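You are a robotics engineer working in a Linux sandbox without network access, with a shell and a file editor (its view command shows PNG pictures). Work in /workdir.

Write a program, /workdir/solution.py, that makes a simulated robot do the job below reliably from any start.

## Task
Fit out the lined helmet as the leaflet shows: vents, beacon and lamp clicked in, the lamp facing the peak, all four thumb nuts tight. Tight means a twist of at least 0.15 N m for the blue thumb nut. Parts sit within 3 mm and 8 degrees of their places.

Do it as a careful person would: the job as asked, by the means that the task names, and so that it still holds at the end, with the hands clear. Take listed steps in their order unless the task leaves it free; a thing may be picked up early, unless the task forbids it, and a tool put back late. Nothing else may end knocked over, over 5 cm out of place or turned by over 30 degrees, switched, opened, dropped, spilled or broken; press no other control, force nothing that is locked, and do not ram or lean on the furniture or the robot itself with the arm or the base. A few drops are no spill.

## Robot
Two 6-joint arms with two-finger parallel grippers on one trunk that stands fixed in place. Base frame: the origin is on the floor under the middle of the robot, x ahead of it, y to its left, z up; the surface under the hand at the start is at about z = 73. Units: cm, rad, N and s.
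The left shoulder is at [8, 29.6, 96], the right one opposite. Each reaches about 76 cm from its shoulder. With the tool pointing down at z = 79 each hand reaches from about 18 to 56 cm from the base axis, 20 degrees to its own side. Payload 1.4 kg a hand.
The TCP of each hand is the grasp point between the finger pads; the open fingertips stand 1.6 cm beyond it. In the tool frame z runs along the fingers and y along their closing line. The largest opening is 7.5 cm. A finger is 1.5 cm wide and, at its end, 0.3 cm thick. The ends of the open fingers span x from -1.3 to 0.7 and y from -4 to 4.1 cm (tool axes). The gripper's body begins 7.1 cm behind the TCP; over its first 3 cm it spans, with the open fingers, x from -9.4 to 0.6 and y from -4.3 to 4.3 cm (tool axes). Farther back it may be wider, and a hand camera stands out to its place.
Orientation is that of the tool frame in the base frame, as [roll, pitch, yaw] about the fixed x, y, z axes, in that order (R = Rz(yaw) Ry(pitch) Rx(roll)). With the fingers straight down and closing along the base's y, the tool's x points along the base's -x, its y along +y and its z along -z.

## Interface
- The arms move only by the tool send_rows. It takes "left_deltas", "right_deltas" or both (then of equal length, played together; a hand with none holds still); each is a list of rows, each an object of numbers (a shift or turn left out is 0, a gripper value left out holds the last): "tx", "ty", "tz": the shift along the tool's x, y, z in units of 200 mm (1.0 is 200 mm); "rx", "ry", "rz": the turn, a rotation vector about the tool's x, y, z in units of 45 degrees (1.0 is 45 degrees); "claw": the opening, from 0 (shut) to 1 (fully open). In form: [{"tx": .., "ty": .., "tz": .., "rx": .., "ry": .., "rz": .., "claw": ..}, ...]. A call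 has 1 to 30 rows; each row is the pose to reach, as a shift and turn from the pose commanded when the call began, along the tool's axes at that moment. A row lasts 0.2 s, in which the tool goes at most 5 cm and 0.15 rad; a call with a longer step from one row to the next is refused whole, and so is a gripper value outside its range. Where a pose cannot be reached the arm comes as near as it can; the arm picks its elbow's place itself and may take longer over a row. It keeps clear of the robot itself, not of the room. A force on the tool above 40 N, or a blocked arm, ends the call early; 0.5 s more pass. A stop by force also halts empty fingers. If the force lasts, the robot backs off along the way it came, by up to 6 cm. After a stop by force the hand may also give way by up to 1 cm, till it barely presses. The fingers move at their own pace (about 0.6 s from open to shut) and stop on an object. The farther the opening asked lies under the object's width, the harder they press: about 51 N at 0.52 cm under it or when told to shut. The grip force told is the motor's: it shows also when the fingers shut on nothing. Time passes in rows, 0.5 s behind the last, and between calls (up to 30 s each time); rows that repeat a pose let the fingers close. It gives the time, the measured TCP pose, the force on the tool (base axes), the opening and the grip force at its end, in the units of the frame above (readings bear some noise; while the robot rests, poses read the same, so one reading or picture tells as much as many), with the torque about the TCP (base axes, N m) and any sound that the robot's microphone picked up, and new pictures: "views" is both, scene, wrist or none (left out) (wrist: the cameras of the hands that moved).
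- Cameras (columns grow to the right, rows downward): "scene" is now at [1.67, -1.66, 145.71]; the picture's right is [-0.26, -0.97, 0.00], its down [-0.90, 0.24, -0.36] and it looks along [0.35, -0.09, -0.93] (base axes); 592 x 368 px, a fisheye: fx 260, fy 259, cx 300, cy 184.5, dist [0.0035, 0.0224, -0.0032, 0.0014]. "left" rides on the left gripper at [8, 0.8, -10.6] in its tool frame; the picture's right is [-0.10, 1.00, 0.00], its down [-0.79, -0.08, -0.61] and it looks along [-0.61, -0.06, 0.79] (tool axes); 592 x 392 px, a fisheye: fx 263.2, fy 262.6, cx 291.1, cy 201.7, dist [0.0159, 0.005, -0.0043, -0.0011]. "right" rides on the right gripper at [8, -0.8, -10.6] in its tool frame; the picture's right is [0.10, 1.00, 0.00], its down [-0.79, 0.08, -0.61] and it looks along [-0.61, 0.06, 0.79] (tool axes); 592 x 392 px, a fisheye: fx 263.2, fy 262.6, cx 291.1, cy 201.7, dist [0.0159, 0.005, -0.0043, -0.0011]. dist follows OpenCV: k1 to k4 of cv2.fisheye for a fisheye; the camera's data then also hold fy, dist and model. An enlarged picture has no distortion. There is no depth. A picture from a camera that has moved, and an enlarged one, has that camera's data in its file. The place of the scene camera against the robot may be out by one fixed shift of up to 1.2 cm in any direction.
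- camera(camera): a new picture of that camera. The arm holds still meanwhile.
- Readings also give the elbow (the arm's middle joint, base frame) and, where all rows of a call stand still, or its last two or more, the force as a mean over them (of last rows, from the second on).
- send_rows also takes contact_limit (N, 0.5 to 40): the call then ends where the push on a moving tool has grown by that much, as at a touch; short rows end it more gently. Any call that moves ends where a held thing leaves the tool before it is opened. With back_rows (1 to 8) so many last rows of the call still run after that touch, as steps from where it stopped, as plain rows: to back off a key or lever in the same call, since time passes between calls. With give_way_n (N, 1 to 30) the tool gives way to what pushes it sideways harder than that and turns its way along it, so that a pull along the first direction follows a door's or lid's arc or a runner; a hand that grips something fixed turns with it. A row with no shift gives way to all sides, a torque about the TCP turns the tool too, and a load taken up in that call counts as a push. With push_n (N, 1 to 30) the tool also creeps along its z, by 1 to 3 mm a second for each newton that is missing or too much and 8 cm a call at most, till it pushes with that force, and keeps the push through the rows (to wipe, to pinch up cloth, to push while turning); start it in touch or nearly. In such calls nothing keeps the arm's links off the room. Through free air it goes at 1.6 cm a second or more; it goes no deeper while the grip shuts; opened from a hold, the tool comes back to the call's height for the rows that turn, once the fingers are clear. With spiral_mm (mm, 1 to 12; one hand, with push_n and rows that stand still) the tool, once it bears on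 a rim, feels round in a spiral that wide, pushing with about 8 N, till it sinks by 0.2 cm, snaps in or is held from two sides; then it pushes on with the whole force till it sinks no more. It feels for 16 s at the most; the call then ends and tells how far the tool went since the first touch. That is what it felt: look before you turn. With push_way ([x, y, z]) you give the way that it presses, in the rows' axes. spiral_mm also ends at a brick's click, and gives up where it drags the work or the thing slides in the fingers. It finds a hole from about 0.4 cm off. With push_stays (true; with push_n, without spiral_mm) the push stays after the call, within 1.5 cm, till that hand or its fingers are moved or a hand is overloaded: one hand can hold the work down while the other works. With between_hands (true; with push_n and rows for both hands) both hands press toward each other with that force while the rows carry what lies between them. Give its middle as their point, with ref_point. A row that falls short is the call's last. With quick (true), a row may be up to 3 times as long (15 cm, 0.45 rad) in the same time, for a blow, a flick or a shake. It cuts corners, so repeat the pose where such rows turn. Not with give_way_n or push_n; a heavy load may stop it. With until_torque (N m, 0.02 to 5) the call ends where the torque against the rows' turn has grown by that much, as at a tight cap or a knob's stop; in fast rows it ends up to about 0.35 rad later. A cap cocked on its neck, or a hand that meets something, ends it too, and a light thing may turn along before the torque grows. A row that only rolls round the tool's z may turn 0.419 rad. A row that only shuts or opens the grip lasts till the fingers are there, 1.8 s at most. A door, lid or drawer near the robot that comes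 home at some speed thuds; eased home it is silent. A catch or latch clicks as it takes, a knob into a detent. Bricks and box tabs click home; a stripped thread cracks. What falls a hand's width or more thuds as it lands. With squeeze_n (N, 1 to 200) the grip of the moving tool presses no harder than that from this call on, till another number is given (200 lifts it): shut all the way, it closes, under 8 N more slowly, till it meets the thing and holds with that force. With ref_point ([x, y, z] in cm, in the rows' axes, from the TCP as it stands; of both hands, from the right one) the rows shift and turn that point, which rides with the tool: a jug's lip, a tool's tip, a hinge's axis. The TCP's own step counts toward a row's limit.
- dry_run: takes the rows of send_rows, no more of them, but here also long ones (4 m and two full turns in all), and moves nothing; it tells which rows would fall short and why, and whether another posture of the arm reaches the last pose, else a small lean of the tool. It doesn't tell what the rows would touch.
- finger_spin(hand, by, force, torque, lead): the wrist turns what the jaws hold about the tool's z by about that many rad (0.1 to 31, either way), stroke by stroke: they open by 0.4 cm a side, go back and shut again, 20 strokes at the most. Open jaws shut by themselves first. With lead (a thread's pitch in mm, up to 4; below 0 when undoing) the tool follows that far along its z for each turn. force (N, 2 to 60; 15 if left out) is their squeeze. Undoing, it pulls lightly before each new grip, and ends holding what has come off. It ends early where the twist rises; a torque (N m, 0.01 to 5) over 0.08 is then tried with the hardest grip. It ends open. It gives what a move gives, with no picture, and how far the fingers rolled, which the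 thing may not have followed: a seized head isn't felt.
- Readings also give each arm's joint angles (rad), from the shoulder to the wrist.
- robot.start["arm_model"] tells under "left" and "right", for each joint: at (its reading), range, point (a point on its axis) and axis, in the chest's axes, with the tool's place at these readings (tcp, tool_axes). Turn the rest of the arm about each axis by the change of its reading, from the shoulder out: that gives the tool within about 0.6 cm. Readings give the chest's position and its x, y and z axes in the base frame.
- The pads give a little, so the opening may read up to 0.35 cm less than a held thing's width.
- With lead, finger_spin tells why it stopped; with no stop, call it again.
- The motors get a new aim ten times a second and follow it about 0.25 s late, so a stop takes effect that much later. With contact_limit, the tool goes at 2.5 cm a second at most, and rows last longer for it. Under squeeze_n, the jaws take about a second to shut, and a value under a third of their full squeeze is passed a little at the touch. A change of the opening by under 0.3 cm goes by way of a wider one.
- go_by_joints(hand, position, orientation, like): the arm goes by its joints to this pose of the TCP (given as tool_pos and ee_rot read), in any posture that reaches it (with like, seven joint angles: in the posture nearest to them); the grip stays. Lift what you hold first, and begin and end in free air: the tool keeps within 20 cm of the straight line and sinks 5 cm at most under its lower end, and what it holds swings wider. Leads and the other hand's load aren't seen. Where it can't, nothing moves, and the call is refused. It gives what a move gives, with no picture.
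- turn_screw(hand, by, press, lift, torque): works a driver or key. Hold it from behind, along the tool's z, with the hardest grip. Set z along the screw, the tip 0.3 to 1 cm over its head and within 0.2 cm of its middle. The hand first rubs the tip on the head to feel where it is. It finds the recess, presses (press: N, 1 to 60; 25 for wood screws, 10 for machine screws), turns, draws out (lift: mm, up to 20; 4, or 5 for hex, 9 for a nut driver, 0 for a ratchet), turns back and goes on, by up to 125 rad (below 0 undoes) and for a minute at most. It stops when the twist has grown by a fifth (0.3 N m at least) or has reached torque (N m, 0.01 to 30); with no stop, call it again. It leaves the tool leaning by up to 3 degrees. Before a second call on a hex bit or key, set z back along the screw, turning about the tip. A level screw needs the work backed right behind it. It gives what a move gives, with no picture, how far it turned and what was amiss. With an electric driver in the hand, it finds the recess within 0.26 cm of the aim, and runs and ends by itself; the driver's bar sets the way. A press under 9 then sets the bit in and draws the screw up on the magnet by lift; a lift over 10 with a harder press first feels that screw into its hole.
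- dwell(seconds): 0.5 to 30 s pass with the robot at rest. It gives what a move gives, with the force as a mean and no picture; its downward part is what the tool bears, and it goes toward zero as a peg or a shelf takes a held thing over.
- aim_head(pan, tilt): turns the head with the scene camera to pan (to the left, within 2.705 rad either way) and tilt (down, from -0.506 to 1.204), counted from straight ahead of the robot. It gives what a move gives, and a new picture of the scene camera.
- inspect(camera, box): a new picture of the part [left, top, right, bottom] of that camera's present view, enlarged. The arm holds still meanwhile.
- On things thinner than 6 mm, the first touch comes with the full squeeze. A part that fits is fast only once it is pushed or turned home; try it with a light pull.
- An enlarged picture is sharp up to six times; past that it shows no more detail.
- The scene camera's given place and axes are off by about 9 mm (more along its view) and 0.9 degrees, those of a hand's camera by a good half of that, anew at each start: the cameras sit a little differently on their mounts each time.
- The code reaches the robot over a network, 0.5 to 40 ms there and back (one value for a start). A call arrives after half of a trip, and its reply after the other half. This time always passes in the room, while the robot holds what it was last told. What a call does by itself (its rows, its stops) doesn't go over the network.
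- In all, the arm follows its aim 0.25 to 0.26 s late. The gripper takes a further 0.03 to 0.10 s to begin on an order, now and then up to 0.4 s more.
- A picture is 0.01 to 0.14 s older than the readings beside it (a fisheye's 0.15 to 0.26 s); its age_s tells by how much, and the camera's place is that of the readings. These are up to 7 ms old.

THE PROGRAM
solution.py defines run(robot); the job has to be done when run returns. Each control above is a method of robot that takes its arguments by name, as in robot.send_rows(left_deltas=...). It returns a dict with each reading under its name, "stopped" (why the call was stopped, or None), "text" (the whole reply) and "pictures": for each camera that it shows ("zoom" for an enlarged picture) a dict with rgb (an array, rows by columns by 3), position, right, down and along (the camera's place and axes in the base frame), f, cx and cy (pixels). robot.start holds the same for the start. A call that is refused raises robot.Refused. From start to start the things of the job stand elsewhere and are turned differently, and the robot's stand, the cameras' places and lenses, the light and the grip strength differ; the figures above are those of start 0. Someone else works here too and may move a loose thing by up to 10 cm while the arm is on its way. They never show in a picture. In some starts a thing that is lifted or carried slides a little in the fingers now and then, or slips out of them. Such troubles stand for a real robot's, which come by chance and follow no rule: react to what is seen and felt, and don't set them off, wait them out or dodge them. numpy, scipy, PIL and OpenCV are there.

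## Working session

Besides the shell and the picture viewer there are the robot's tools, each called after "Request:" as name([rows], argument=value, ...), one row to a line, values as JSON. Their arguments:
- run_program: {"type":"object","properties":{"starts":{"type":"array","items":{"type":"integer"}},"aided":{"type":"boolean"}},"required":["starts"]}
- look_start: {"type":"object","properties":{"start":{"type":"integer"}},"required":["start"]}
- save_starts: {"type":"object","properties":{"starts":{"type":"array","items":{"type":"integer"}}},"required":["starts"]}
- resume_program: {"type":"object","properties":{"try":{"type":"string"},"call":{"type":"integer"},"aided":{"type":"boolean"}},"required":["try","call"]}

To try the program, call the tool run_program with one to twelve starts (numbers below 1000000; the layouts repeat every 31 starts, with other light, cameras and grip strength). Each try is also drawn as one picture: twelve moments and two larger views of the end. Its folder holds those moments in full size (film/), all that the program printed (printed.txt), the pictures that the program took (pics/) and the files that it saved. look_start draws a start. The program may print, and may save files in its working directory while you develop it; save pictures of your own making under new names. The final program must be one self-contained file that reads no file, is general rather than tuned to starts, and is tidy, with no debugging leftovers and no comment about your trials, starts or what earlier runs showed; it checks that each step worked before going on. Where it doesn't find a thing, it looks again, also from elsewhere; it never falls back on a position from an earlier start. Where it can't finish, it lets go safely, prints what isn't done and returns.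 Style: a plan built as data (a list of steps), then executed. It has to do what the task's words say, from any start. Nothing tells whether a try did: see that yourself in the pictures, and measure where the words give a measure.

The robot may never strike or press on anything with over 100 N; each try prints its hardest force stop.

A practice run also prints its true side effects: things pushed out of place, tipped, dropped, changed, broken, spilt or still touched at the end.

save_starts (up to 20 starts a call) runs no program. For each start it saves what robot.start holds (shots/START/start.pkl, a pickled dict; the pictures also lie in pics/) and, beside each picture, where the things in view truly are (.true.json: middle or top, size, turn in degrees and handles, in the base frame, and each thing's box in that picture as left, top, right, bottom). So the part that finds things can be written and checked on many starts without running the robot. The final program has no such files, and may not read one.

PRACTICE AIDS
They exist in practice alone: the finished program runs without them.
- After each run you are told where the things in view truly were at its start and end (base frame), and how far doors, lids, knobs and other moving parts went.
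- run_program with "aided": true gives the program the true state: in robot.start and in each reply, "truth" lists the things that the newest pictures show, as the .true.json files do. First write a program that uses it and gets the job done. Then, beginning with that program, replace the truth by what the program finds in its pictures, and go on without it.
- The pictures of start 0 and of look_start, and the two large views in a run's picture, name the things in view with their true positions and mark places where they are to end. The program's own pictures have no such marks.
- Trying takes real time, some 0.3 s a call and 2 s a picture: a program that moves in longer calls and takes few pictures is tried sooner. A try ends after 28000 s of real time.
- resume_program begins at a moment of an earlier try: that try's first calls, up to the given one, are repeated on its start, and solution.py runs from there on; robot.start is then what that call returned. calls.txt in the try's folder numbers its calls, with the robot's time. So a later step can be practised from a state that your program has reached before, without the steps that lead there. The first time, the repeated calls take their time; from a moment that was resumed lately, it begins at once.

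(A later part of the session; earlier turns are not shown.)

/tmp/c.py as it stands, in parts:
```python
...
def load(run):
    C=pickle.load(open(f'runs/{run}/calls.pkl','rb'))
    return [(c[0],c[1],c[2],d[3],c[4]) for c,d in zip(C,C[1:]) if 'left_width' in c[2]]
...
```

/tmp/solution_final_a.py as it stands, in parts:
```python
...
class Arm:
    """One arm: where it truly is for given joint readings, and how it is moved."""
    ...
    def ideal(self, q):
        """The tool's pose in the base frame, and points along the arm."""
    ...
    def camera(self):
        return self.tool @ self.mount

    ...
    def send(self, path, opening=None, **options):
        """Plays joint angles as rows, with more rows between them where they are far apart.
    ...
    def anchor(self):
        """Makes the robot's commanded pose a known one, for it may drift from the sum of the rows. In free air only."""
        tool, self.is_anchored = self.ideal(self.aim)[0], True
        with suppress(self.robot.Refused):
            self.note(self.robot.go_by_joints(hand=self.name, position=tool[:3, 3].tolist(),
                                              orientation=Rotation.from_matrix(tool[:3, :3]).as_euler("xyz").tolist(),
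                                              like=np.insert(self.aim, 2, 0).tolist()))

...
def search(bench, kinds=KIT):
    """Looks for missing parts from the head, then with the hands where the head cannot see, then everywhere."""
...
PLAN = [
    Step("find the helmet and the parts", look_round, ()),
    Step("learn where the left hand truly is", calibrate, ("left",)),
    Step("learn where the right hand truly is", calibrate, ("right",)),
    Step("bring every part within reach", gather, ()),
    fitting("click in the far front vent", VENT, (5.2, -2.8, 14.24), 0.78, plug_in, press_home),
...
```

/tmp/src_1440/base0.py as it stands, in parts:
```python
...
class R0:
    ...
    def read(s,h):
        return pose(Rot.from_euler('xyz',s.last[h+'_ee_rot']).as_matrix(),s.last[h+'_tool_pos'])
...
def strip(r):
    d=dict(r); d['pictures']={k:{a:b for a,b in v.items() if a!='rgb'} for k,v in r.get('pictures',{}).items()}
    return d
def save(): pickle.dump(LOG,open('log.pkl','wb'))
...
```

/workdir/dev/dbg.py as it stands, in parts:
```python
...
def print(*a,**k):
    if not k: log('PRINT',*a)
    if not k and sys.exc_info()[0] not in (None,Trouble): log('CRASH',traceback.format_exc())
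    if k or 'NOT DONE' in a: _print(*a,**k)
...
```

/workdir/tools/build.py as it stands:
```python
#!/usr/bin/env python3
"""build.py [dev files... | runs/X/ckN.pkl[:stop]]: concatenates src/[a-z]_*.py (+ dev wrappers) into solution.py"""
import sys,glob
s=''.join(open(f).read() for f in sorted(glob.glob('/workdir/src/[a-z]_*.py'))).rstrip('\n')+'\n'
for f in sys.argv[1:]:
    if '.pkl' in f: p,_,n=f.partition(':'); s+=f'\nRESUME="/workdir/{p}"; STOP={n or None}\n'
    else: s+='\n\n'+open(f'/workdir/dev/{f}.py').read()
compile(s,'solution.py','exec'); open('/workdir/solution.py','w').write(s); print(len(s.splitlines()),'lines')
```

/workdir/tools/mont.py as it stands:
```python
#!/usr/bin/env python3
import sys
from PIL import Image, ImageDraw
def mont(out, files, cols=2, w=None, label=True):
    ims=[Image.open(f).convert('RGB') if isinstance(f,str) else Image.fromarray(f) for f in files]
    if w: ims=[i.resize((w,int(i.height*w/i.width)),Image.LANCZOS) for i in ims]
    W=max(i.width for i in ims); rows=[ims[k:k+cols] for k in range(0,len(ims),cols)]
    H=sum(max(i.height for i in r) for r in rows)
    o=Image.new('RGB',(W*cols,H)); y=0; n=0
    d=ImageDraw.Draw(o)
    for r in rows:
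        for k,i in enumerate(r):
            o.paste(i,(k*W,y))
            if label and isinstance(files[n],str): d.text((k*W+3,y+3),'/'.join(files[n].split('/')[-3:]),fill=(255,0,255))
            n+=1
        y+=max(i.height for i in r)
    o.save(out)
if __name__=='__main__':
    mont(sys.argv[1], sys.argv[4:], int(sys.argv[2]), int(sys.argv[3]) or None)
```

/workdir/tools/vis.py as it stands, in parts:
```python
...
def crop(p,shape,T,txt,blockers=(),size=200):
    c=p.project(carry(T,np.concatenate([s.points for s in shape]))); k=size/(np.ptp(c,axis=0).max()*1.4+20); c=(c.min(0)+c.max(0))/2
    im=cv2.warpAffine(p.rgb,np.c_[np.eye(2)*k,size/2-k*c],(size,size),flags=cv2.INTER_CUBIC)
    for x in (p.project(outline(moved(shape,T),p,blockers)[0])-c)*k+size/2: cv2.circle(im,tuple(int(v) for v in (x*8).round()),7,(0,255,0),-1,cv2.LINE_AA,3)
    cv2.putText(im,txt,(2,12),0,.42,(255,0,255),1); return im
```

```bash
cd /workdir && cat > /tmp/rest2.py <<'E'
import glob,re,numpy as np
for f in sorted(glob.glob('/workdir/runs/0[23]*/log.txt')):
    if int(f.split('/')[-2][:3])<24: continue
    L=open(f).read().split('\n')
    for i,l in enumerate(L):
        m=re.search(r't(\d+) c.*PLAN (vent|beacon|thumb nut) \[.*(left|right) w(\S+) .*pitch (\S+) REST .*?\[(.*?)\] tilt (90) yaw (\S+)',l)
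        if not m: continue
        kind=m[2]; p=np.array(m[6].split(),float)
        for j in range(i+1,len(L)):
            n=re.search(r't(\d+) c.*PLAN '+kind+r' \[(.*?)\] tilt',L[j])
            if n and np.linalg.norm(np.array(n[2].split(),float)-p)<1:
                out=[]
                for l2 in L[j+1:j+40]:
                    k=re.search(r't(\d+) c\d+\] locate '+kind+r' \[(.*?)\] tilt (\d+).*sup (\S+)',l2)
                    if k: out.append(f"+{int(k[1])-int(m[1])}s d{np.linalg.norm((np.array(k[2].split(),float)-p)[:2]):.1f} t{k[3]} s{k[4]}")
                    if 'squeeze' in l2: break
                print(f.split('/')[-2],kind,m[4],m[5],p[:2],'yaw',m[8],'|',' ; '.join(out[:4])); break
E
python3 /tmp/rest2.py; cat > tools/lay.py <<'E'
import json,glob,numpy as np
S={'vent plug':'V','red beacon':'B','blue thumb nut':'N','helmet lamp':'L','lamp rail':'R','helmet peak':'P','lined helmet':'H'}
def layout(s):
    T={}
    for f in glob.glob(f'/workdir/shots/{s}/pics/*.true.json'):
        for t in json.load(open(f))['things']: T[(t['name'],tuple(t['centre']))]=t
    H=[t for t in T.values() if t['name']=='lined helmet'][0]['centre']
    return H,[(S[t['name']],np.array(t['centre'])-(H[0],H[1],73),t['tilt'],t['yaw']) for t in T.values() if S.get(t['name'],'H')!='H']
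if __name__=='__main__':
    A=[(s,*t) for s in range(31) for t in layout(s)[1]]
    for k in 'VBLNRP':
        P=np.array([a[2] for a in A if a[1]==k]); print(k,len(P),P.min(0).round(1),P.max(0).round(1),'tilts',sorted((a[3],a[0]) for a in A if a[1]==k and a[3]>2))
    print(sorted(tuple(layout(s)[0][:2]) for s in range(31)))
E
python3 tools/lay.py | tr -d ' '
```

```text
024_start126 vent 2.6 51->-40 [-15.   32.5] yaw 0 | +268s d0.1 t83 s0.89 ; +283s d0.4 t90 s0.97 ; +296s d1.0 t54 s0.62 ; +302s d0.4 t90 s0.98
024_start126 vent 2.6 51->-40 [-15.   32.5] yaw -30 | +215s d0.1 t83 s0.89 ; +230s d0.4 t90 s0.97 ; +243s d1.0 t54 s0.62 ; +249s d0.4 t90 s0.98
024_start126 vent 2.6 51->-40 [-15.   32.5] yaw 0 | +160s d0.1 t83 s0.89 ; +175s d0.4 t90 s0.97 ; +188s d1.0 t54 s0.62 ; +194s d0.4 t90 s0.98
024_start126 vent 2.6 51->-40 [-15.   32.5] yaw 0 | +51s d0.1 t83 s0.89 ; +66s d0.4 t90 s0.97 ; +79s d1.0 t54 s0.62 ; +85s d0.4 t90 s0.98
024_start127 vent 2.6 50->-40 [-15. -30.] yaw -0 | +196s d0.4 t90 s0.87 ; +207s d0.3 t91 s0.98 ; +218s d0.3 t91 s0.98
024_start127 vent 2.6 50->-40 [-15. -30.] yaw -0 | +46s d0.4 t90 s0.87 ; +57s d0.3 t91 s0.98 ; +68s d0.3 t91 s0.98
024_start136 beacon 2.8 52->-20 [-0. 40.] yaw 150 | +49s d0.4 t89 s0.86
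024_start138 vent 2.6 20->20 [-7.5 17.5] yaw -122 | +51s d0.3 t89 s0.90 ; +65s d0.1 t90 s0.99 ; +78s d0.2 t90 s0.98
025_start157 vent 2.6 50->-40 [-15.   32.5] yaw -30 | +160s d0.5 t90 s0.97
025_start157 vent 2.6 50->-40 [-15.   32.5] yaw -0 | +108s d0.5 t90 s0.97
025_start157 vent 2.6 50->-40 [-15.   32.5] yaw -0 | +54s d0.5 t90 s0.97
025_start158 vent 2.6 50->-40 [-15.   32.5] yaw -30 | +48s d6.1 t0 s0.99
025_start167 beacon 2.8 43->-25 [-10.  15.] yaw 150 | +46s d0.3 t90 s0.89
025_start169 vent 2.6 20->20 [-15.  25.] yaw -90 | +158s d0.5 t90 s0.98
025_start169 vent 2.6 20->20 [-15.  25.] yaw -122 | +55s d0.5 t90 s0.98
026_start19 beacon 2.8 20->20 [-0. 40.] yaw 120 | +89s d0.5 t95 s0.76
026_start19 beacon 2.8 19->30 [-0. 40.] yaw 30 | +48s d0.5 t95 s0.76
026_start197 vent 2.6 40->40 [-15.   -2.5] yaw -90 | +147s d0.6 t90 s0.97
026_start197 vent 2.6 -40->50 [-15.   -2.5] yaw 0 | +147s d0.6 t90 s0.97
026_start197 vent 2.6 40->40 [-15.   -2.5] yaw -90 | +51s d0.6 t90 s0.97
026_start197 vent 2.6 -40->50 [-15.   -2.5] yaw -0 | +51s d0.6 t90 s0.97
026_start197 vent 2.6 -40->50 [-15.   -2.5] yaw -0 | +55s d0.4 t90 s0.97
026_start198 beacon 2.8 43->-25 [-10.  15.] yaw -116 | +47s d0.2 t90 s0.88
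028_start226 beacon 2.8 -5->-5 [-10.  40.] yaw 120 | +51s d0.2 t90 s0.76
028_start229 beacon 2.8 48->-20 [ 0. 40.] yaw -131 | +45s d0.1 t90 s0.82
028_start231 vent 1.9 -0->0 [-15.    7.5] yaw 150 | +109s d0.0 t90 s0.96
028_start231 vent 1.9 -0->0 [-15.    7.5] yaw 150 | +56s d0.0 t90 s0.96
028_start262 vent 2.6 20->20 [-15.   22.5] yaw -90 | +146s d0.3 t90 s0.98
028_start262 vent 2.6 20->20 [-15.   22.5] yaw -122 | +56s d0.3 t90 s0.98
028_start292 beacon 2.8 -19->-20 [-10.  40.] yaw -120 | +55s d0.1 t42 s0.93
028_start293 vent 2.6 20->20 [-15.  25.] yaw -90 | +55s d0.4 t90 s0.99
028_start50 beacon 2.8 20->20 [-0. 40.] yaw 120 | +49s d0.2 t89 s0.80
030_start260 beacon 2.8 50->-20 [ 0. 40.] yaw 150 | +42s d0.2 t103 s0.84 ; +50s d0.2 t103 s0.83
030_start291 beacon 2.8 51->-20 [ 0. 40.] yaw -30 | +46s d0.1 t102 s0.83
030_start322 beacon 2.8 48->-20 [ 0. 40.] yaw -131 | +46s d0.5 t89 s0.83
030_start324 vent 2.6 20->20 [-15.  25.] yaw -90 | +57s d0.4 t90 s0.98
031_start436 vent 2.6 50->-40 [-15.   32.5] yaw -30 | +161s d0.5 t90 s0.97
031_start436 vent 2.6 50->-40 [-15.   32.5] yaw -0 | +108s d0.5 t90 s0.97
031_start436 vent 2.6 50->-40 [-15.   32.5] yaw -0 | +56s d0.5 t90 s0.97
031_start437 vent 2.6 50->-40 [-15.   32.5] yaw -30 | +51s d6.2 t0 s0.99
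031_start445 vent 2.6 45->-45 [-15.   -7.5] yaw 153 | +61s d0.5 t91 s0.97
031_start445 vent 1.9 -0->-0 [-15. -45.] yaw -30 | +59s d0.0 t90 s0.97
031_start445 vent 2.6 40->40 [-15.   -2.5] yaw -90 | +98s d0.3 t90 s0.97
031_start445 vent 2.6 40->40 [-15.   -2.5] yaw -90 | +56s d0.3 t90 s0.97Traceback (most recent call last):
  File "/workdir/tools/lay.py", line 10, in <module>
    A=[(s,*t) for s in range(31) for t in layout(s)[1]]
                                          ~~~~~~^^^
  File "/workdir/tools/lay.py", line 7, in layout
    H=[t for t in T.values() if t['name']=='lined helmet'][0]['centre']
      ~~~~~~~~~~~~~~~~~~~~~~~~~~~~~~~~~~~~~~~~~~~~~~~~~~~~^^^
IndexError: list index out of range
```

```bash
cd /workdir && cat > /tmp/a.py <<'E'
import glob,sys
run=sys.argv[1]
C=[int(l.split()[0]) for l in open(f'/workdir/runs/{run}/calls.txt') if l.strip().endswith('inspect')]
F=sorted(int(f.split('/')[-1].split('_')[0]) for f in glob.glob(f'/workdir/runs/{run}/pics/*_zoom.png'))
print([(int(n),C[F.index(int(n))]) for n in sys.argv[2:]])
E
cp /tmp/a.py tools/callof.py; python3 tools/callof.py 032_start23 258 263 278; sed -n 224,244p runs/032_start23/calls.txt | tr '\n' ';'
cat > solution.py <<'E'
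def run(robot):
    for k in range(5):
        robot.camera(camera="left")
        r = robot.dwell(seconds=0.5 + k)
        print(r["t"], r["left_tool_pos"], r["left_ee_rot"], r["left_width"], r["left_ft_force"], r["text"].partition("heard")[2])
E
```

```text
[(258, 225), (263, 230), (278, 244)]
224 416.0 s dwell;225 416.0 s inspect;226 418.2 s send_rows;227 419.5 s send_rows;228 421.9 s send_rows;229 422.9 s dwell;230 422.9 s inspect;231 430.1 s send_rows;232 432.4 s send_rows;233 433.4 s dwell;234 435.2 s send_rows;235 436.7 s send_rows;236 437.7 s send_rows;237 438.6 s send_rows;238 439.6 s send_rows;239 441.9 s send_rows;240 442.9 s dwell;241 449.4 s send_rows;242 450.4 s dwell;243 451.1 s go_by_joints;244 451.2 s inspect;
```

Request:
resume_program(try="032_start23", call=237)

```text
start 23: the program ran to its end; ended at 454 s after 10 calls; force stops 0; side effects: none; picture: runs/034_start23/film.png
truly, at the start (base frame, cm): lamp rail middle [42.1, -8.8, 74.6], turned 6.0 degrees; helmet peak middle [47.5, -18.2, 75.7], turned -90.0 degrees; vent plug middle [28.0, 36.8, 75.1], turned -99.0 degrees; vent plug middle [58.3, 31.5, 73.9], turned 98.0 degrees; vent plug middle [47.9, 28.7, 75.1], turned 140.0 degrees; vent plug middle [33.5, 29.8, 75.1], turned -130.0 degrees; red beacon middle [39.9, 29.0, 75.9], turned -42.0 degrees; blue thumb nut middle [23.9, 7.7, 73.7], turned -156.0 degrees; blue thumb nut middle [27.5, -25.5, 74.9], turned -116.0 degrees; blue thumb nut middle [36.9, -18.7, 74.9], turned 51.0 degrees; blue thumb nut middle [38.8, -31.3, 74.1], turned 6.0 degrees; helmet lamp middle [44.5, 49.5, 74.9], turned 166.0 degrees; lined helmet middle [42.5, 10.0, 81.9], turned -90.0 degrees; helmet kit board middle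 [40.0, 8.0, 74.4], turned -90.0 degrees
truly, at the end (base frame, cm): lamp rail middle [41.8, -8.8, 74.6], turned 6.0 degrees; helmet peak middle [47.5, -18.2, 75.7], turned -90.0 degrees; vent plug middle [28.0, 36.8, 75.1], turned -99.0 degrees; vent plug middle [27.1, 52.9, 74.3], turned -89.0 degrees; vent plug middle [47.7, 7.2, 87.3], turned 144.0 degrees; vent plug middle [33.5, 29.8, 75.1], turned -130.0 degrees; red beacon middle [39.9, 29.0, 75.9], turned -42.0 degrees; blue thumb nut middle [21.6, 3.9, 73.7], turned -167.0 degrees; blue thumb nut middle [27.5, -25.5, 74.9], turned -116.0 degrees; blue thumb nut middle [36.9, -18.7, 74.9], turned 51.0 degrees; blue thumb nut middle [38.8, -31.3, 74.1], turned 6.0 degrees; helmet lamp middle [44.5, 49.5, 74.9], turned 166.0 degrees; helmet kit board middle [40.0, 8.0, 74.4], turned -90.0 degrees
439.7 [26.4, 53.0, 74.87] [3.135, -0.689, 0.016] 2.93 [0.6, -1.1, -1.1] 
441.8 [26.4, 53.01, 74.87] [3.135, -0.689, 0.016] 2.93 [0.5, -0.5, -0.1] 
444.8 [26.41, 53.02, 74.87] [3.135, -0.689, 0.016] 2.93 [-0.2, -0.5, -0.9] 
448.9 [26.41, 53.03, 74.88] [3.135, -0.689, 0.014] 2.93 [0.4, -0.5, -0.4] 
454.0 [26.41, 53.04, 74.88] [3.135, -0.689, 0.014] 2.93 [-0.4, -0.6, -0.7]
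```

```bash
cd /workdir; ls runs/034_start23/pics/*.png | tail -8; python3 tools/mont.py /tmp/m.jpg 3 520 $(ls runs/034_start23/pics/*left.png | tail -5)
```

```text
runs/034_start23/pics/273_left.png
runs/034_start23/pics/275_left.png
runs/034_start23/pics/277_left.png
runs/034_start23/pics/279_left.png
runs/034_start23/pics/281_left.png
```

View /tmp/m.jpg

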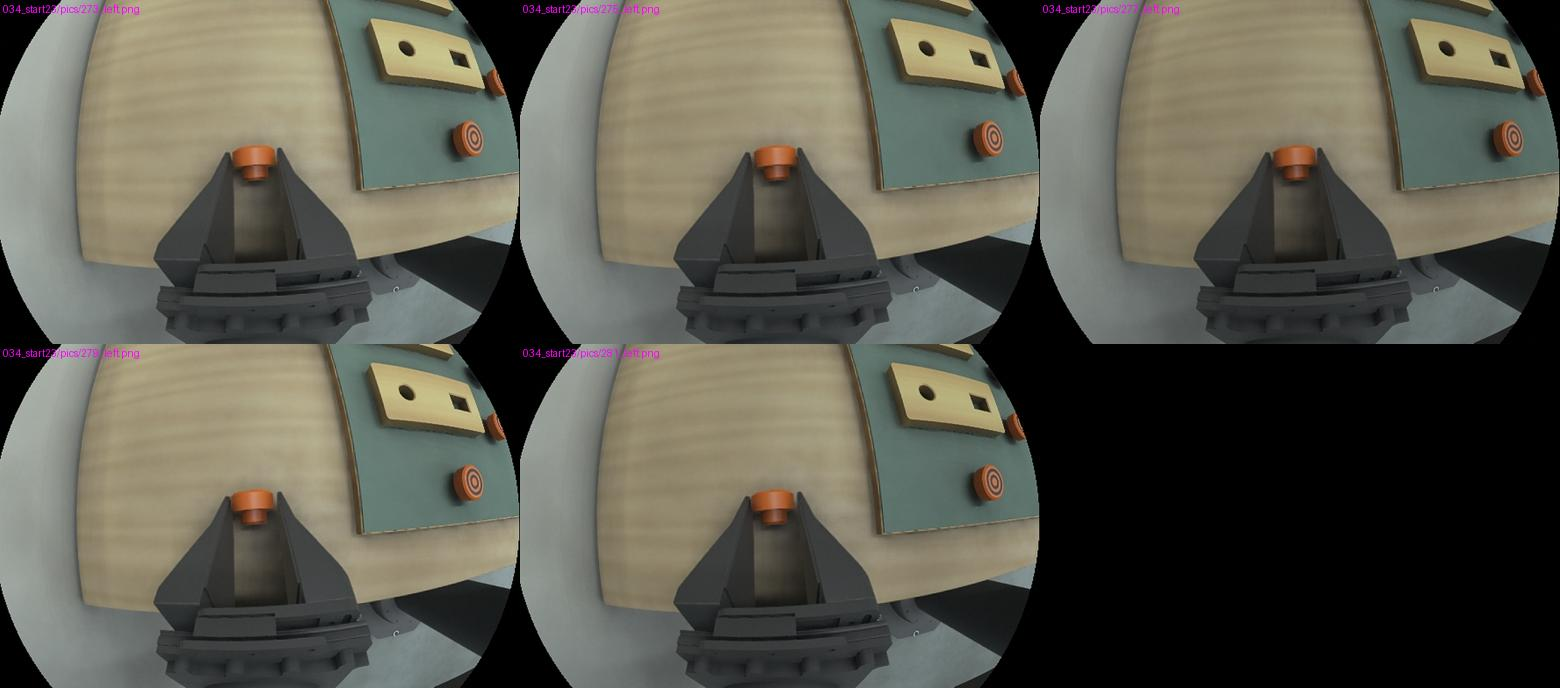

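Request:
resume_program(try="032_start23", call=240)

```text
start 23: the program ran to its end; ended at 458 s after 10 calls; force stops 0; side effects: none; picture: runs/035_start23/film.png
truly, at the start (base frame, cm): lamp rail middle [42.1, -8.8, 74.6], turned 6.0 degrees; helmet peak middle [47.5, -18.2, 75.7], turned -90.0 degrees; vent plug middle [28.0, 36.8, 75.1], turned -99.0 degrees; vent plug middle [58.3, 31.5, 73.9], turned 98.0 degrees; vent plug middle [47.9, 28.7, 75.1], turned 140.0 degrees; vent plug middle [33.5, 29.8, 75.1], turned -130.0 degrees; red beacon middle [39.9, 29.0, 75.9], turned -42.0 degrees; blue thumb nut middle [23.9, 7.7, 73.7], turned -156.0 degrees; blue thumb nut middle [27.5, -25.5, 74.9], turned -116.0 degrees; blue thumb nut middle [36.9, -18.7, 74.9], turned 51.0 degrees; blue thumb nut middle [38.8, -31.3, 74.1], turned 6.0 degrees; helmet lamp middle [44.5, 49.5, 74.9], turned 166.0 degrees; lined helmet middle [42.5, 10.0, 81.9], turned -90.0 degrees; helmet kit board middle [40.0, 8.0, 74.4], turned -90.0 degrees
truly, at the end (base frame, cm): lamp rail middle [41.8, -8.8, 74.6], turned 6.0 degrees; helmet peak middle [47.5, -18.2, 75.7], turned -90.0 degrees; vent plug middle [28.0, 36.8, 75.1], turned -99.0 degrees; vent plug middle [27.1, 53.4, 74.3], turned 91.0 degrees; vent plug middle [47.7, 7.2, 87.3], turned 144.0 degrees; vent plug middle [33.5, 29.8, 75.1], turned -130.0 degrees; red beacon middle [39.9, 29.0, 75.9], turned -42.0 degrees; blue thumb nut middle [21.6, 3.9, 73.7], turned -167.0 degrees; blue thumb nut middle [27.5, -25.5, 74.9], turned -116.0 degrees; blue thumb nut middle [36.9, -18.7, 74.9], turned 51.0 degrees; blue thumb nut middle [38.8, -31.3, 74.1], turned 6.0 degrees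; helmet lamp middle [44.5, 49.5, 74.9], turned 166.0 degrees
444.0 [25.1, 53.0, 78.7] [3.138, -0.682, 0.014] 4.52 [1.4, 0.5, -2.0] 
446.1 [25.1, 53.0, 78.7] [3.138, -0.682, 0.014] 4.52 [1.2, 1.0, -1.0] 
449.2 [25.09, 53.0, 78.71] [3.138, -0.682, 0.014] 4.52 [0.5, 0.9, -1.7] 
453.2 [25.09, 52.99, 78.71] [3.138, -0.682, 0.014] 4.52 [1.1, 0.9, -1.2] 
458.3 [25.08, 52.99, 78.71] [3.138, -0.682, 0.016] 4.52 [0.2, 0.6, -1.4]
```

```bash
cd /workdir; python3 - <<'E'
import glob,cv2,numpy as np
for f in sorted(glob.glob('/workdir/runs/035_start23/pics/*left.png'))[-5:]:
    im=cv2.imread(f).astype(float); m=(im[...,2]>1.6*im[...,1])&(im[...,2]>90); m[:,400:]=0; m[:,:200]=0
    print(f[-12:],np.argwhere(m).mean(0).round(2),m.sum())
E
python3 tools/mont.py /tmp/m.jpg 3 520 $(ls runs/035_start23/pics/*left.png | tail -5 | sed -n '1p;5p') runs/032_start23/pics/278_zoom.png; python3 -c "
from PIL import Image
im=Image.open('/workdir/runs/032_start23/film/07_534s.png'); print(im.size)
im.crop((60,120,260,300)).resize((800,720),Image.BICUBIC).save('/tmp/c.png')"; python3 tools/mont.py /tmp/m.jpg 2 700 $(ls runs/035_start23/pics/*left.png | tail -5 | sed -n '1p;5p') /tmp/c.png runs/032_start23/pics/361_zoom.png
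```

```text
277_left.png [171.62 282.96] 697
279_left.png [171.96 282.65] 713
281_left.png [171.71 282.74] 705
283_left.png [171.71 282.75] 713
285_left.png [171.67 282.73] 713
(640, 400)
```

View /tmp/m.jpg

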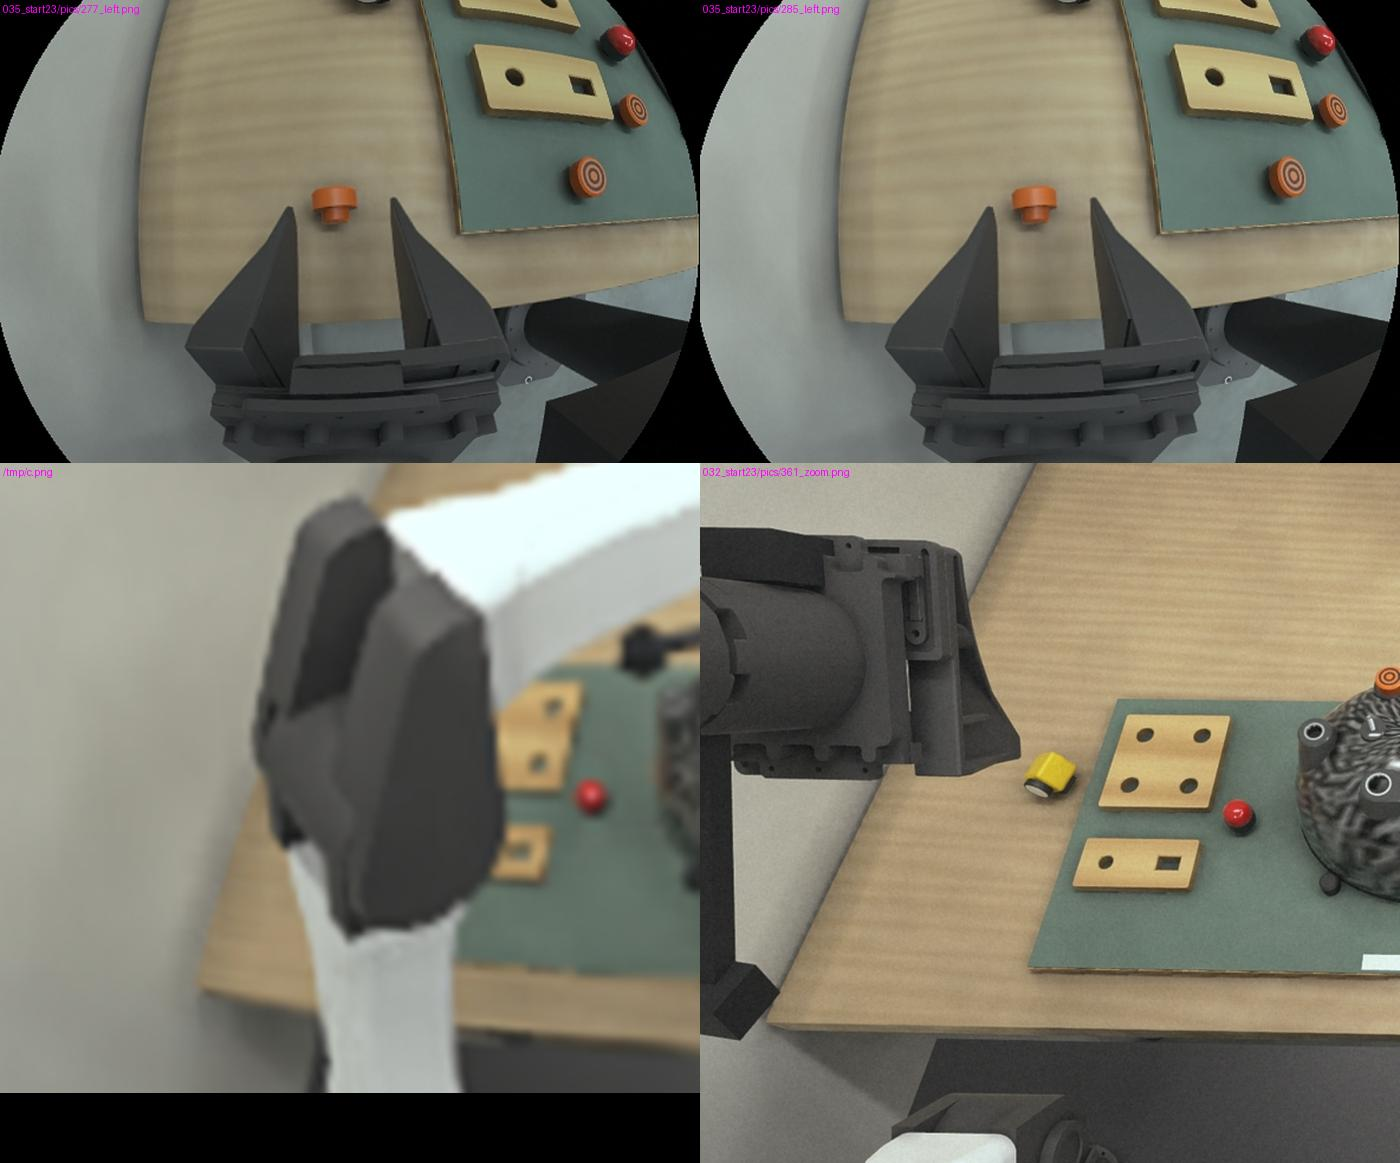

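Request:
resume_program(try="032_start23", call=241)

```text
start 23: the program ran to its end; ended at 465 s after 10 calls; force stops 0; side effects: none; picture: runs/036_start23/film.png
truly, at the start (base frame, cm): lamp rail middle [42.1, -8.8, 74.6], turned 6.0 degrees; helmet peak middle [47.5, -18.2, 75.7], turned -90.0 degrees; vent plug middle [28.0, 36.8, 75.1], turned -99.0 degrees; vent plug middle [58.3, 31.5, 73.9], turned 98.0 degrees; vent plug middle [47.9, 28.7, 75.1], turned 140.0 degrees; vent plug middle [33.5, 29.8, 75.1], turned -130.0 degrees; red beacon middle [39.9, 29.0, 75.9], turned -42.0 degrees; blue thumb nut middle [23.9, 7.7, 73.7], turned -156.0 degrees; blue thumb nut middle [27.5, -25.5, 74.9], turned -116.0 degrees; blue thumb nut middle [36.9, -18.7, 74.9], turned 51.0 degrees; blue thumb nut middle [38.8, -31.3, 74.1], turned 6.0 degrees; helmet lamp middle [44.5, 49.5, 74.9], turned 166.0 degrees; lined helmet middle [42.5, 10.0, 81.9], turned -90.0 degrees; helmet kit board middle [40.0, 8.0, 74.4], turned -90.0 degrees
truly, at the end (base frame, cm): lamp rail middle [41.8, -8.8, 74.6], turned 6.0 degrees; helmet peak middle [47.5, -18.2, 75.7], turned -90.0 degrees; vent plug middle [28.0, 36.8, 75.1], turned -99.0 degrees; vent plug middle [27.1, 53.4, 74.3], turned 91.0 degrees; vent plug middle [47.7, 7.2, 87.3], turned 144.0 degrees; vent plug middle [33.5, 29.8, 75.1], turned -130.0 degrees; red beacon middle [39.9, 29.0, 75.9], turned -42.0 degrees; blue thumb nut middle [21.6, 3.9, 73.7], turned -167.0 degrees; blue thumb nut middle [27.5, -25.5, 74.9], turned -116.0 degrees; blue thumb nut middle [36.9, -18.7, 74.9], turned 51.0 degrees; blue thumb nut middle [38.8, -31.3, 74.1], turned 6.0 degrees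; helmet lamp middle [44.5, 49.5, 74.9], turned 166.0 degrees; lined helmet middle [42.5, 10.0, 81.9], turned -90.0 degrees; helmet kit board middle [40.0, 8.0, 74.4], turned -90.0 degrees
450.4 [33.37, 29.52, 81.12] [3.131, 0.166, -2.157] 4.41 [0.3, 0.2, 1.6] 
452.5 [33.36, 29.52, 81.12] [3.131, 0.166, -2.159] 4.41 [-0.2, 1.0, 0.5] 
455.6 [33.35, 29.51, 81.11] [3.131, 0.166, -2.159] 4.41 [0.9, 0.6, 1.1] 
459.6 [33.34, 29.51, 81.1] [3.131, 0.166, -2.159] 4.41 [-0.2, 0.2, 0.8] 
464.7 [33.32, 29.5, 81.09] [3.129, 0.166, -2.159] 4.41 [-0.1, 0.9, 1.7]
```

```bash
cd /workdir && python3 tools/callof.py 032_start23 319 342 355 356; sed -n 256,325p runs/032_start23/calls.txt | sed 's/ s send_rows//; s/ s inspect/ I/; s/ s dwell/ D/' | tr '\n' ';'
cat > solution.py <<'E'
def run(robot):
    r = robot.dwell(seconds=0.5)
    print(r["t"], r["left_tool_pos"], r["left_ee_rot"], r["left_joint angles"], r["left_width"])
E
```

```text
[(319, 283), (342, 305), (355, 317), (356, 318)]
256 468.5;257 469.5 D;258 470.5 D;259 470.6 I;260 471.9;261 471.9 I;262 473.1;263 473.1 I;264 474.4;265 474.4 I;266 475.6;267 475.6 I;268 477.1;269 477.1 I;270 478.7;271 478.7 I;272 480.7;273 481.7;274 482.6;275 483.9;276 484.8;277 487.2;278 488.2 D;279 495.8;280 496.8 D;281 497.8 D;282 498.6 s go_by_joints;283 498.6 I;284 502.0;285 502.0 I;286 503.8;287 503.9 I;288 505.1;289 505.1 I;290 507.2;291 508.4;292 510.8;293 511.8 D;294 511.8 I;295 517.3;296 518.4 D;297 518.4 I;298 519.6;299 519.7 I;300 520.9;301 520.9 I;302 522.3;303 522.4 I;304 524.0;305 524.0 I;306 525.9;307 527.8;308 528.8;309 529.7;310 530.6;311 531.6;312 534.0;313 535.0 D;314 542.1;315 543.2 D;316 543.9 s go_by_joints;317 544.0 I;318 545.6 I;319 549.6;320 549.6 I;321 549.8 I;322 549.9 I;323 549.9 I;324 556.3;325 557.4 D;
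```

Request:
resume_program(try="032_start23", call=284)

```text
start 23: the program ran to its end; ended at 503 s after 1 calls; force stops 0; side effects: none; picture: runs/037_start23/film.png
truly, at the start (base frame, cm): lamp rail middle [42.1, -8.8, 74.6], turned 6.0 degrees; helmet peak middle [47.5, -18.2, 75.7], turned -90.0 degrees; vent plug middle [28.0, 36.8, 75.1], turned -99.0 degrees; vent plug middle [58.3, 31.5, 73.9], turned 98.0 degrees; vent plug middle [47.9, 28.7, 75.1], turned 140.0 degrees; vent plug middle [33.5, 29.8, 75.1], turned -130.0 degrees; red beacon middle [39.9, 29.0, 75.9], turned -42.0 degrees; blue thumb nut middle [23.9, 7.7, 73.7], turned -156.0 degrees; blue thumb nut middle [27.5, -25.5, 74.9], turned -116.0 degrees; blue thumb nut middle [36.9, -18.7, 74.9], turned 51.0 degrees; blue thumb nut middle [38.8, -31.3, 74.1], turned 6.0 degrees; helmet lamp middle [44.5, 49.5, 74.9], turned 166.0 degrees; lined helmet middle [42.5, 10.0, 81.9], turned -90.0 degrees; helmet kit board middle [40.0, 8.0, 74.4], turned -90.0 degrees
truly, at the end (base frame, cm): lamp rail middle [41.8, -8.8, 74.6], turned 6.0 degrees; helmet peak middle [47.5, -18.2, 75.7], turned -90.0 degrees; vent plug middle [28.0, 36.8, 75.1], turned -99.0 degrees; vent plug middle [27.1, 53.4, 74.3], turned 91.0 degrees; vent plug middle [47.7, 7.2, 87.3], turned 144.0 degrees; vent plug middle [47.7, 13.2, 87.3], turned 173.0 degrees; red beacon middle [39.9, 29.0, 75.9], turned -42.0 degrees; blue thumb nut middle [21.6, 3.9, 73.7], turned -167.0 degrees; blue thumb nut middle [27.5, -25.5, 74.9], turned -116.0 degrees; blue thumb nut middle [36.9, -18.7, 74.9], turned 51.0 degrees; blue thumb nut middle [38.8, -31.3, 74.1], turned 6.0 degrees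; helmet lamp middle [44.5, 49.5, 74.9], turned 166.0 degrees; helmet kit board middle [40.0, 8.0, 74.4], turned -90.0 degrees; lined helmet middle [42.5, 10.0, 81.9], turned -90.0 degrees
503.0 [27.85, 36.82, 78.55] [3.117, 0.084, -2.241] [-0.356, 0.243, 0.0, 2.407, 0.433, 1.635, 0.545] 4.44
```

Request:
resume_program(try="032_start23", call=313)

```text
start 23: the program ran to its end; ended at 536 s after 1 calls; force stops 0; side effects: none; picture: runs/038_start23/film.png
truly, at the start (base frame, cm): lamp rail middle [42.1, -8.8, 74.6], turned 6.0 degrees; helmet peak middle [47.5, -18.2, 75.7], turned -90.0 degrees; vent plug middle [28.0, 36.8, 75.1], turned -99.0 degrees; vent plug middle [58.3, 31.5, 73.9], turned 98.0 degrees; vent plug middle [47.9, 28.7, 75.1], turned 140.0 degrees; vent plug middle [33.5, 29.8, 75.1], turned -130.0 degrees; red beacon middle [39.9, 29.0, 75.9], turned -42.0 degrees; blue thumb nut middle [23.9, 7.7, 73.7], turned -156.0 degrees; blue thumb nut middle [27.5, -25.5, 74.9], turned -116.0 degrees; blue thumb nut middle [36.9, -18.7, 74.9], turned 51.0 degrees; blue thumb nut middle [38.8, -31.3, 74.1], turned 6.0 degrees; helmet lamp middle [44.5, 49.5, 74.9], turned 166.0 degrees; lined helmet middle [42.5, 10.0, 81.9], turned -90.0 degrees; helmet kit board middle [40.0, 8.0, 74.4], turned -90.0 degrees
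truly, at the end (base frame, cm): lamp rail middle [41.8, -8.8, 74.6], turned 6.0 degrees; helmet peak middle [47.5, -18.2, 75.7], turned -90.0 degrees; vent plug middle [37.3, 7.2, 87.3], turned 138.0 degrees; vent plug middle [27.1, 53.4, 74.3], turned 91.0 degrees; vent plug middle [47.7, 7.2, 87.3], turned 144.0 degrees; vent plug middle [47.7, 13.2, 87.3], turned 173.0 degrees; red beacon middle [39.9, 29.0, 75.9], turned -42.0 degrees; blue thumb nut middle [21.6, 3.9, 73.7], turned -167.0 degrees; blue thumb nut middle [27.5, -25.5, 74.9], turned -116.0 degrees; blue thumb nut middle [36.9, -18.7, 74.9], turned 51.0 degrees; blue thumb nut middle [38.8, -31.3, 74.1], turned 6.0 degrees; helmet lamp middle [44.5, 49.5, 74.9], turned 166.0 degrees; lined helmet middle [42.5, 10.0, 81.9], turned -90.0 degrees; helmet kit board middle [40.0, 8.0, 74.4], turned -90.0 degrees; helmet leaflet middle [74.6, -14.9, 86.3], turned -105.0 degrees
536.0 [37.15, 7.22, 91.56] [-3.126, 0.073, 1.841] [0.674, 0.552, 0.0, 1.365, 1.176, 1.515, -0.625] 4.41
```

```bash
cd /workdir && cat > solution.py <<'E'
def run(robot):
    print(robot.start["text"][-300:])
    robot.camera(camera="left")
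    print(robot.start["left_tool_pos"], robot.start["left_ee_rot"], robot.start["left_joint angles"])
E
```

```text
(no output)
```

Request:
resume_program(try="032_start23", call=314)

```text
start 23: the program ran to its end; ended at 542 s after 1 calls; force stops 0; side effects: fit vent1 on the floor; picture: runs/039_start23/film.png
truly, at the start (base frame, cm): lamp rail middle [42.1, -8.8, 74.6], turned 6.0 degrees; helmet peak middle [47.5, -18.2, 75.7], turned -90.0 degrees; vent plug middle [28.0, 36.8, 75.1], turned -99.0 degrees; vent plug middle [58.3, 31.5, 73.9], turned 98.0 degrees; vent plug middle [47.9, 28.7, 75.1], turned 140.0 degrees; vent plug middle [33.5, 29.8, 75.1], turned -130.0 degrees; red beacon middle [39.9, 29.0, 75.9], turned -42.0 degrees; blue thumb nut middle [23.9, 7.7, 73.7], turned -156.0 degrees; blue thumb nut middle [27.5, -25.5, 74.9], turned -116.0 degrees; blue thumb nut middle [36.9, -18.7, 74.9], turned 51.0 degrees; blue thumb nut middle [38.8, -31.3, 74.1], turned 6.0 degrees; helmet lamp middle [44.5, 49.5, 74.9], turned 166.0 degrees; lined helmet middle [42.5, 10.0, 81.9], turned -90.0 degrees; helmet kit board middle [40.0, 8.0, 74.4], turned -90.0 degrees
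truly, at the end (base frame, cm): lamp rail middle [41.8, -8.8, 74.6], turned 6.0 degrees; helmet peak middle [47.5, -18.2, 75.7], turned -90.0 degrees; vent plug middle [37.3, 7.2, 87.3], turned 138.0 degrees; vent plug middle [17.6, 59.6, 68.1], turned 172.0 degrees; vent plug middle [47.7, 7.2, 87.3], turned 144.0 degrees; vent plug middle [47.7, 13.2, 87.3], turned 173.0 degrees; red beacon middle [39.9, 29.0, 75.9], turned -42.0 degrees; blue thumb nut middle [21.6, 3.9, 73.7], turned -167.0 degrees; blue thumb nut middle [27.5, -25.5, 74.9], turned -116.0 degrees; blue thumb nut middle [36.9, -18.7, 74.9], turned 51.0 degrees; blue thumb nut middle [38.8, -31.3, 74.1], turned 6.0 degrees; helmet lamp middle [44.5, 49.5, 74.9], turned 166.0 degrees; helmet kit board middle [40.0, 8.0, 74.4], turned -90.0 degrees; lined helmet middle [42.5, 10.0, 81.9], turned -90.0 degrees

right_joint angles: [-0.005, -0.55, 0.0, 1.747, 1.304, 1.564, -0.003]
right_elbow: [-5.79, -29.91, 118.51]
left joints allow a turn about the tool's z of: [1.396, -2.618]
chest position: [-0.01, 0.0, 96.01]
chest axes: [[1.0, 0.0, 0.0], [0.0, 1.0, 0.0], [0.0, 0.0, 1.0]]
head pan, tilt: [0.0, 1.049]
[29.38, 52.54, 79.49] [3.124, -0.363, -3.136] [-0.588, 0.812, 0.0, 1.571, 1.058, 1.782, -0.555]
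```

```bash
cd /workdir && cat > dev/probe.py <<'E'
def run(robot):
    arm=Arm(robot,'left'); arm.anchor(); goal=np.array([-0.588, 0.812, 1.571, 1.058, 1.782, -0.555]); start=arm.joints
    for s in (.3,.5,.6,.7,.78,.85,.9,.95,1,1,1):
        arm.send([start+s*(goal-start)]); r=robot.camera(camera='left')
        T=r['truth']; T=T['things'] if isinstance(T,dict) and 'things' in T else T
        if isinstance(T,dict): T=[t for v in T.values() for t in (v['things'] if isinstance(v,dict) else v)]
        print(s,arm.ideal(arm.joints)[0][:3,3].round(1),[t['centre'] for t in T if t['name']=='vent plug' and t['centre'][2]<80])
E
python3 tools/build.py probe
```

```text
2305 lines
```

Request:
resume_program(try="032_start23", call=313, aided=true)

```text
start 23: the program crashed; ended at 535 s after 0 calls; force stops 0; side effects: none; picture: runs/040_start23/film.png
truly, at the start (base frame, cm): lamp rail middle [42.1, -8.8, 74.6], turned 6.0 degrees; helmet peak middle [47.5, -18.2, 75.7], turned -90.0 degrees; vent plug middle [28.0, 36.8, 75.1], turned -99.0 degrees; vent plug middle [58.3, 31.5, 73.9], turned 98.0 degrees; vent plug middle [47.9, 28.7, 75.1], turned 140.0 degrees; vent plug middle [33.5, 29.8, 75.1], turned -130.0 degrees; red beacon middle [39.9, 29.0, 75.9], turned -42.0 degrees; blue thumb nut middle [23.9, 7.7, 73.7], turned -156.0 degrees; blue thumb nut middle [27.5, -25.5, 74.9], turned -116.0 degrees; blue thumb nut middle [36.9, -18.7, 74.9], turned 51.0 degrees; blue thumb nut middle [38.8, -31.3, 74.1], turned 6.0 degrees; helmet lamp middle [44.5, 49.5, 74.9], turned 166.0 degrees; lined helmet middle [42.5, 10.0, 81.9], turned -90.0 degrees; helmet kit board middle [40.0, 8.0, 74.4], turned -90.0 degrees
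truly, at the end (base frame, cm): lamp rail middle [41.8, -8.8, 74.6], turned 6.0 degrees; helmet peak middle [47.5, -18.2, 75.7], turned -90.0 degrees; vent plug middle [37.3, 7.2, 87.3], turned 138.0 degrees; vent plug middle [47.7, 7.2, 87.3], turned 144.0 degrees; vent plug middle [47.7, 13.2, 87.3], turned 173.0 degrees; red beacon middle [39.9, 29.0, 75.9], turned -42.0 degrees; blue thumb nut middle [21.6, 3.9, 73.7], turned -167.0 degrees; blue thumb nut middle [27.5, -25.5, 74.9], turned -116.0 degrees; blue thumb nut middle [36.9, -18.7, 74.9], turned 51.0 degrees; blue thumb nut middle [38.8, -31.3, 74.1], turned 6.0 degrees; helmet lamp middle [44.5, 49.5, 74.9], turned 166.0 degrees; lined helmet middle [42.5, 10.0, 81.9], turned -90.0 degrees; helmet kit board middle [40.0, 8.0, 74.4], turned -90.0 degrees; helmet leaflet middle [74.6, -14.9, 86.3], turned -105.0 degrees
Traceback (most recent call last):
  File "solution.py", line 2300, in run
    arm=Arm(robot,'left'); arm.anchor(); goal=np.array([-0.588, 0.812, 1.571, 1.058, 1.782, -0.555]); start=arm.joints
  File "solution.py", line 701, in __init__
    self.lens = robot.start["pictures"][name]
                ~~~~~~~~~~~~~~~~~~~~~~~^^^^^^
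KeyError: 'left'
```

```bash
cd /workdir && sed -i "s/    arm=Arm(robot,'left');/    robot.start['pictures']=robot.camera(camera='left')['pictures']; arm=Arm(robot,'left');/" dev/probe.py && python3 tools/build.py probe
```

```text
2305 lines
```

Request:
resume_program(try="032_start23", call=313, aided=true)

```text
start 23: the program crashed; ended at 539 s after 7 calls; force stops 1, the hardest at 40 N; side effects: none; picture: runs/041_start23/film.png
truly, at the start (base frame, cm): lamp rail middle [42.1, -8.8, 74.6], turned 6.0 degrees; helmet peak middle [47.5, -18.2, 75.7], turned -90.0 degrees; vent plug middle [28.0, 36.8, 75.1], turned -99.0 degrees; vent plug middle [58.3, 31.5, 73.9], turned 98.0 degrees; vent plug middle [47.9, 28.7, 75.1], turned 140.0 degrees; vent plug middle [33.5, 29.8, 75.1], turned -130.0 degrees; red beacon middle [39.9, 29.0, 75.9], turned -42.0 degrees; blue thumb nut middle [23.9, 7.7, 73.7], turned -156.0 degrees; blue thumb nut middle [27.5, -25.5, 74.9], turned -116.0 degrees; blue thumb nut middle [36.9, -18.7, 74.9], turned 51.0 degrees; blue thumb nut middle [38.8, -31.3, 74.1], turned 6.0 degrees; helmet lamp middle [44.5, 49.5, 74.9], turned 166.0 degrees; lined helmet middle [42.5, 10.0, 81.9], turned -90.0 degrees; helmet kit board middle [40.0, 8.0, 74.4], turned -90.0 degrees
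truly, at the end (base frame, cm): lamp rail middle [41.9, -8.8, 74.6], turned 6.0 degrees; helmet peak middle [47.5, -18.2, 75.7], turned -90.0 degrees; vent plug middle [39.9, 9.2, 90.4], turned 149.0 degrees; red beacon middle [39.9, 29.0, 75.9], turned -42.0 degrees; blue thumb nut middle [21.6, 3.9, 73.7], turned -167.0 degrees; blue thumb nut middle [27.5, -25.5, 74.9], turned -116.0 degrees; blue thumb nut middle [36.9, -18.7, 74.9], turned 51.0 degrees; blue thumb nut middle [38.8, -31.3, 74.1], turned 6.0 degrees; helmet lamp middle [44.5, 49.5, 74.9], turned 166.0 degrees; lined helmet middle [44.7, 12.0, 84.6], turned -79.0 degrees; helmet kit board middle [40.0, 8.0, 74.4], turned -90.0 degrees
0.3 [41.4 17.5 91.4] []
0.5 [39.9 25.2 92. ] []
Traceback (most recent call last):
  File "solution.py", line 2302, in run
    arm.send([start+s*(goal-start)]); r=robot.camera(camera='left')
    ~~~~~~~~^^^^^^^^^^^^^^^^^^^^^^^^
  File "solution.py", line 865, in send
    raise Trouble(f"the {self.name} arm was stopped: {reply['stopped'] or 'out of reach'}")
<run_path>.Trouble: the left arm was stopped: stopped in row 2 (left hand): the force on the tool passed its limit at 40 N (the readings are from after the stop); the commanded pose is now the measured one
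```

```bash
cd /workdir && sed -i "s/    for s in (.3,.5,.6,.7,.78,.85,.9,.95,1,1,1):/    for s,u in ((0,.5),(.5,.55),(1,.6),(1,.45),(1,.3),(1,.2),(1,.12),(1,.06),(1,0),(1,0),(1,0)):/; s/start+s\*(goal-start)\]/start+s*(goal-start)-u*np.eye(6)[1]]/" dev/probe.py && python3 tools/build.py probe
```

```text
2305 lines
```

Request:
resume_program(try="032_start23", call=313, aided=true)

```text
start 23: the program ran to its end; ended at 548 s after 24 calls; force stops 0; side effects: fit vent1 on the floor; picture: runs/042_start23/film.png
truly, at the start (base frame, cm): lamp rail middle [42.1, -8.8, 74.6], turned 6.0 degrees; helmet peak middle [47.5, -18.2, 75.7], turned -90.0 degrees; vent plug middle [28.0, 36.8, 75.1], turned -99.0 degrees; vent plug middle [58.3, 31.5, 73.9], turned 98.0 degrees; vent plug middle [47.9, 28.7, 75.1], turned 140.0 degrees; vent plug middle [33.5, 29.8, 75.1], turned -130.0 degrees; red beacon middle [39.9, 29.0, 75.9], turned -42.0 degrees; blue thumb nut middle [23.9, 7.7, 73.7], turned -156.0 degrees; blue thumb nut middle [27.5, -25.5, 74.9], turned -116.0 degrees; blue thumb nut middle [36.9, -18.7, 74.9], turned 51.0 degrees; blue thumb nut middle [38.8, -31.3, 74.1], turned 6.0 degrees; helmet lamp middle [44.5, 49.5, 74.9], turned 166.0 degrees; lined helmet middle [42.5, 10.0, 81.9], turned -90.0 degrees; helmet kit board middle [40.0, 8.0, 74.4], turned -90.0 degrees
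truly, at the end (base frame, cm): lamp rail middle [41.8, -8.8, 74.6], turned 6.0 degrees; helmet peak middle [47.5, -18.2, 75.7], turned -90.0 degrees; vent plug middle [37.3, 7.2, 87.3], turned 138.0 degrees; vent plug middle [47.7, 7.2, 87.3], turned 144.0 degrees; vent plug middle [47.7, 13.2, 87.3], turned 173.0 degrees; red beacon middle [39.9, 29.0, 75.9], turned -42.0 degrees; blue thumb nut middle [21.6, 3.9, 73.7], turned -167.0 degrees; blue thumb nut middle [27.5, -25.5, 74.9], turned -116.0 degrees; blue thumb nut middle [36.9, -18.7, 74.9], turned 51.0 degrees; blue thumb nut middle [38.8, -31.3, 74.1], turned 6.0 degrees; helmet lamp middle [44.5, 49.5, 74.9], turned 166.0 degrees; helmet kit board middle [40.0, 8.0, 74.4], turned -90.0 degrees; lined helmet middle [42.5, 10.0, 81.9], turned -90.0 degrees
0 [ 35.5   8.6 109.3] []
0.5 [ 42.9  31.9 104.4] []
1 [32.9 54.7 99.7] [[27.1, 53.4, 74.3]]
1 [32.8 54.8 94.6] [[27.1, 53.4, 74.3]]
1 [32.4 54.4 89.3] [[27.1, 53.4, 74.3]]
1 [31.6 54.  85.9] [[27.1, 53.4, 74.3]]
1 [30.9 53.5 83.4] [[27.1, 53.4, 74.3]]
1 [30.1 53.1 81.4] [[23.7, 56.6, 74.3]]
1 [29.3 52.6 79.6] []
1 [29.4 52.5 79.6] []
1 [29.4 52.5 79.6] []
```

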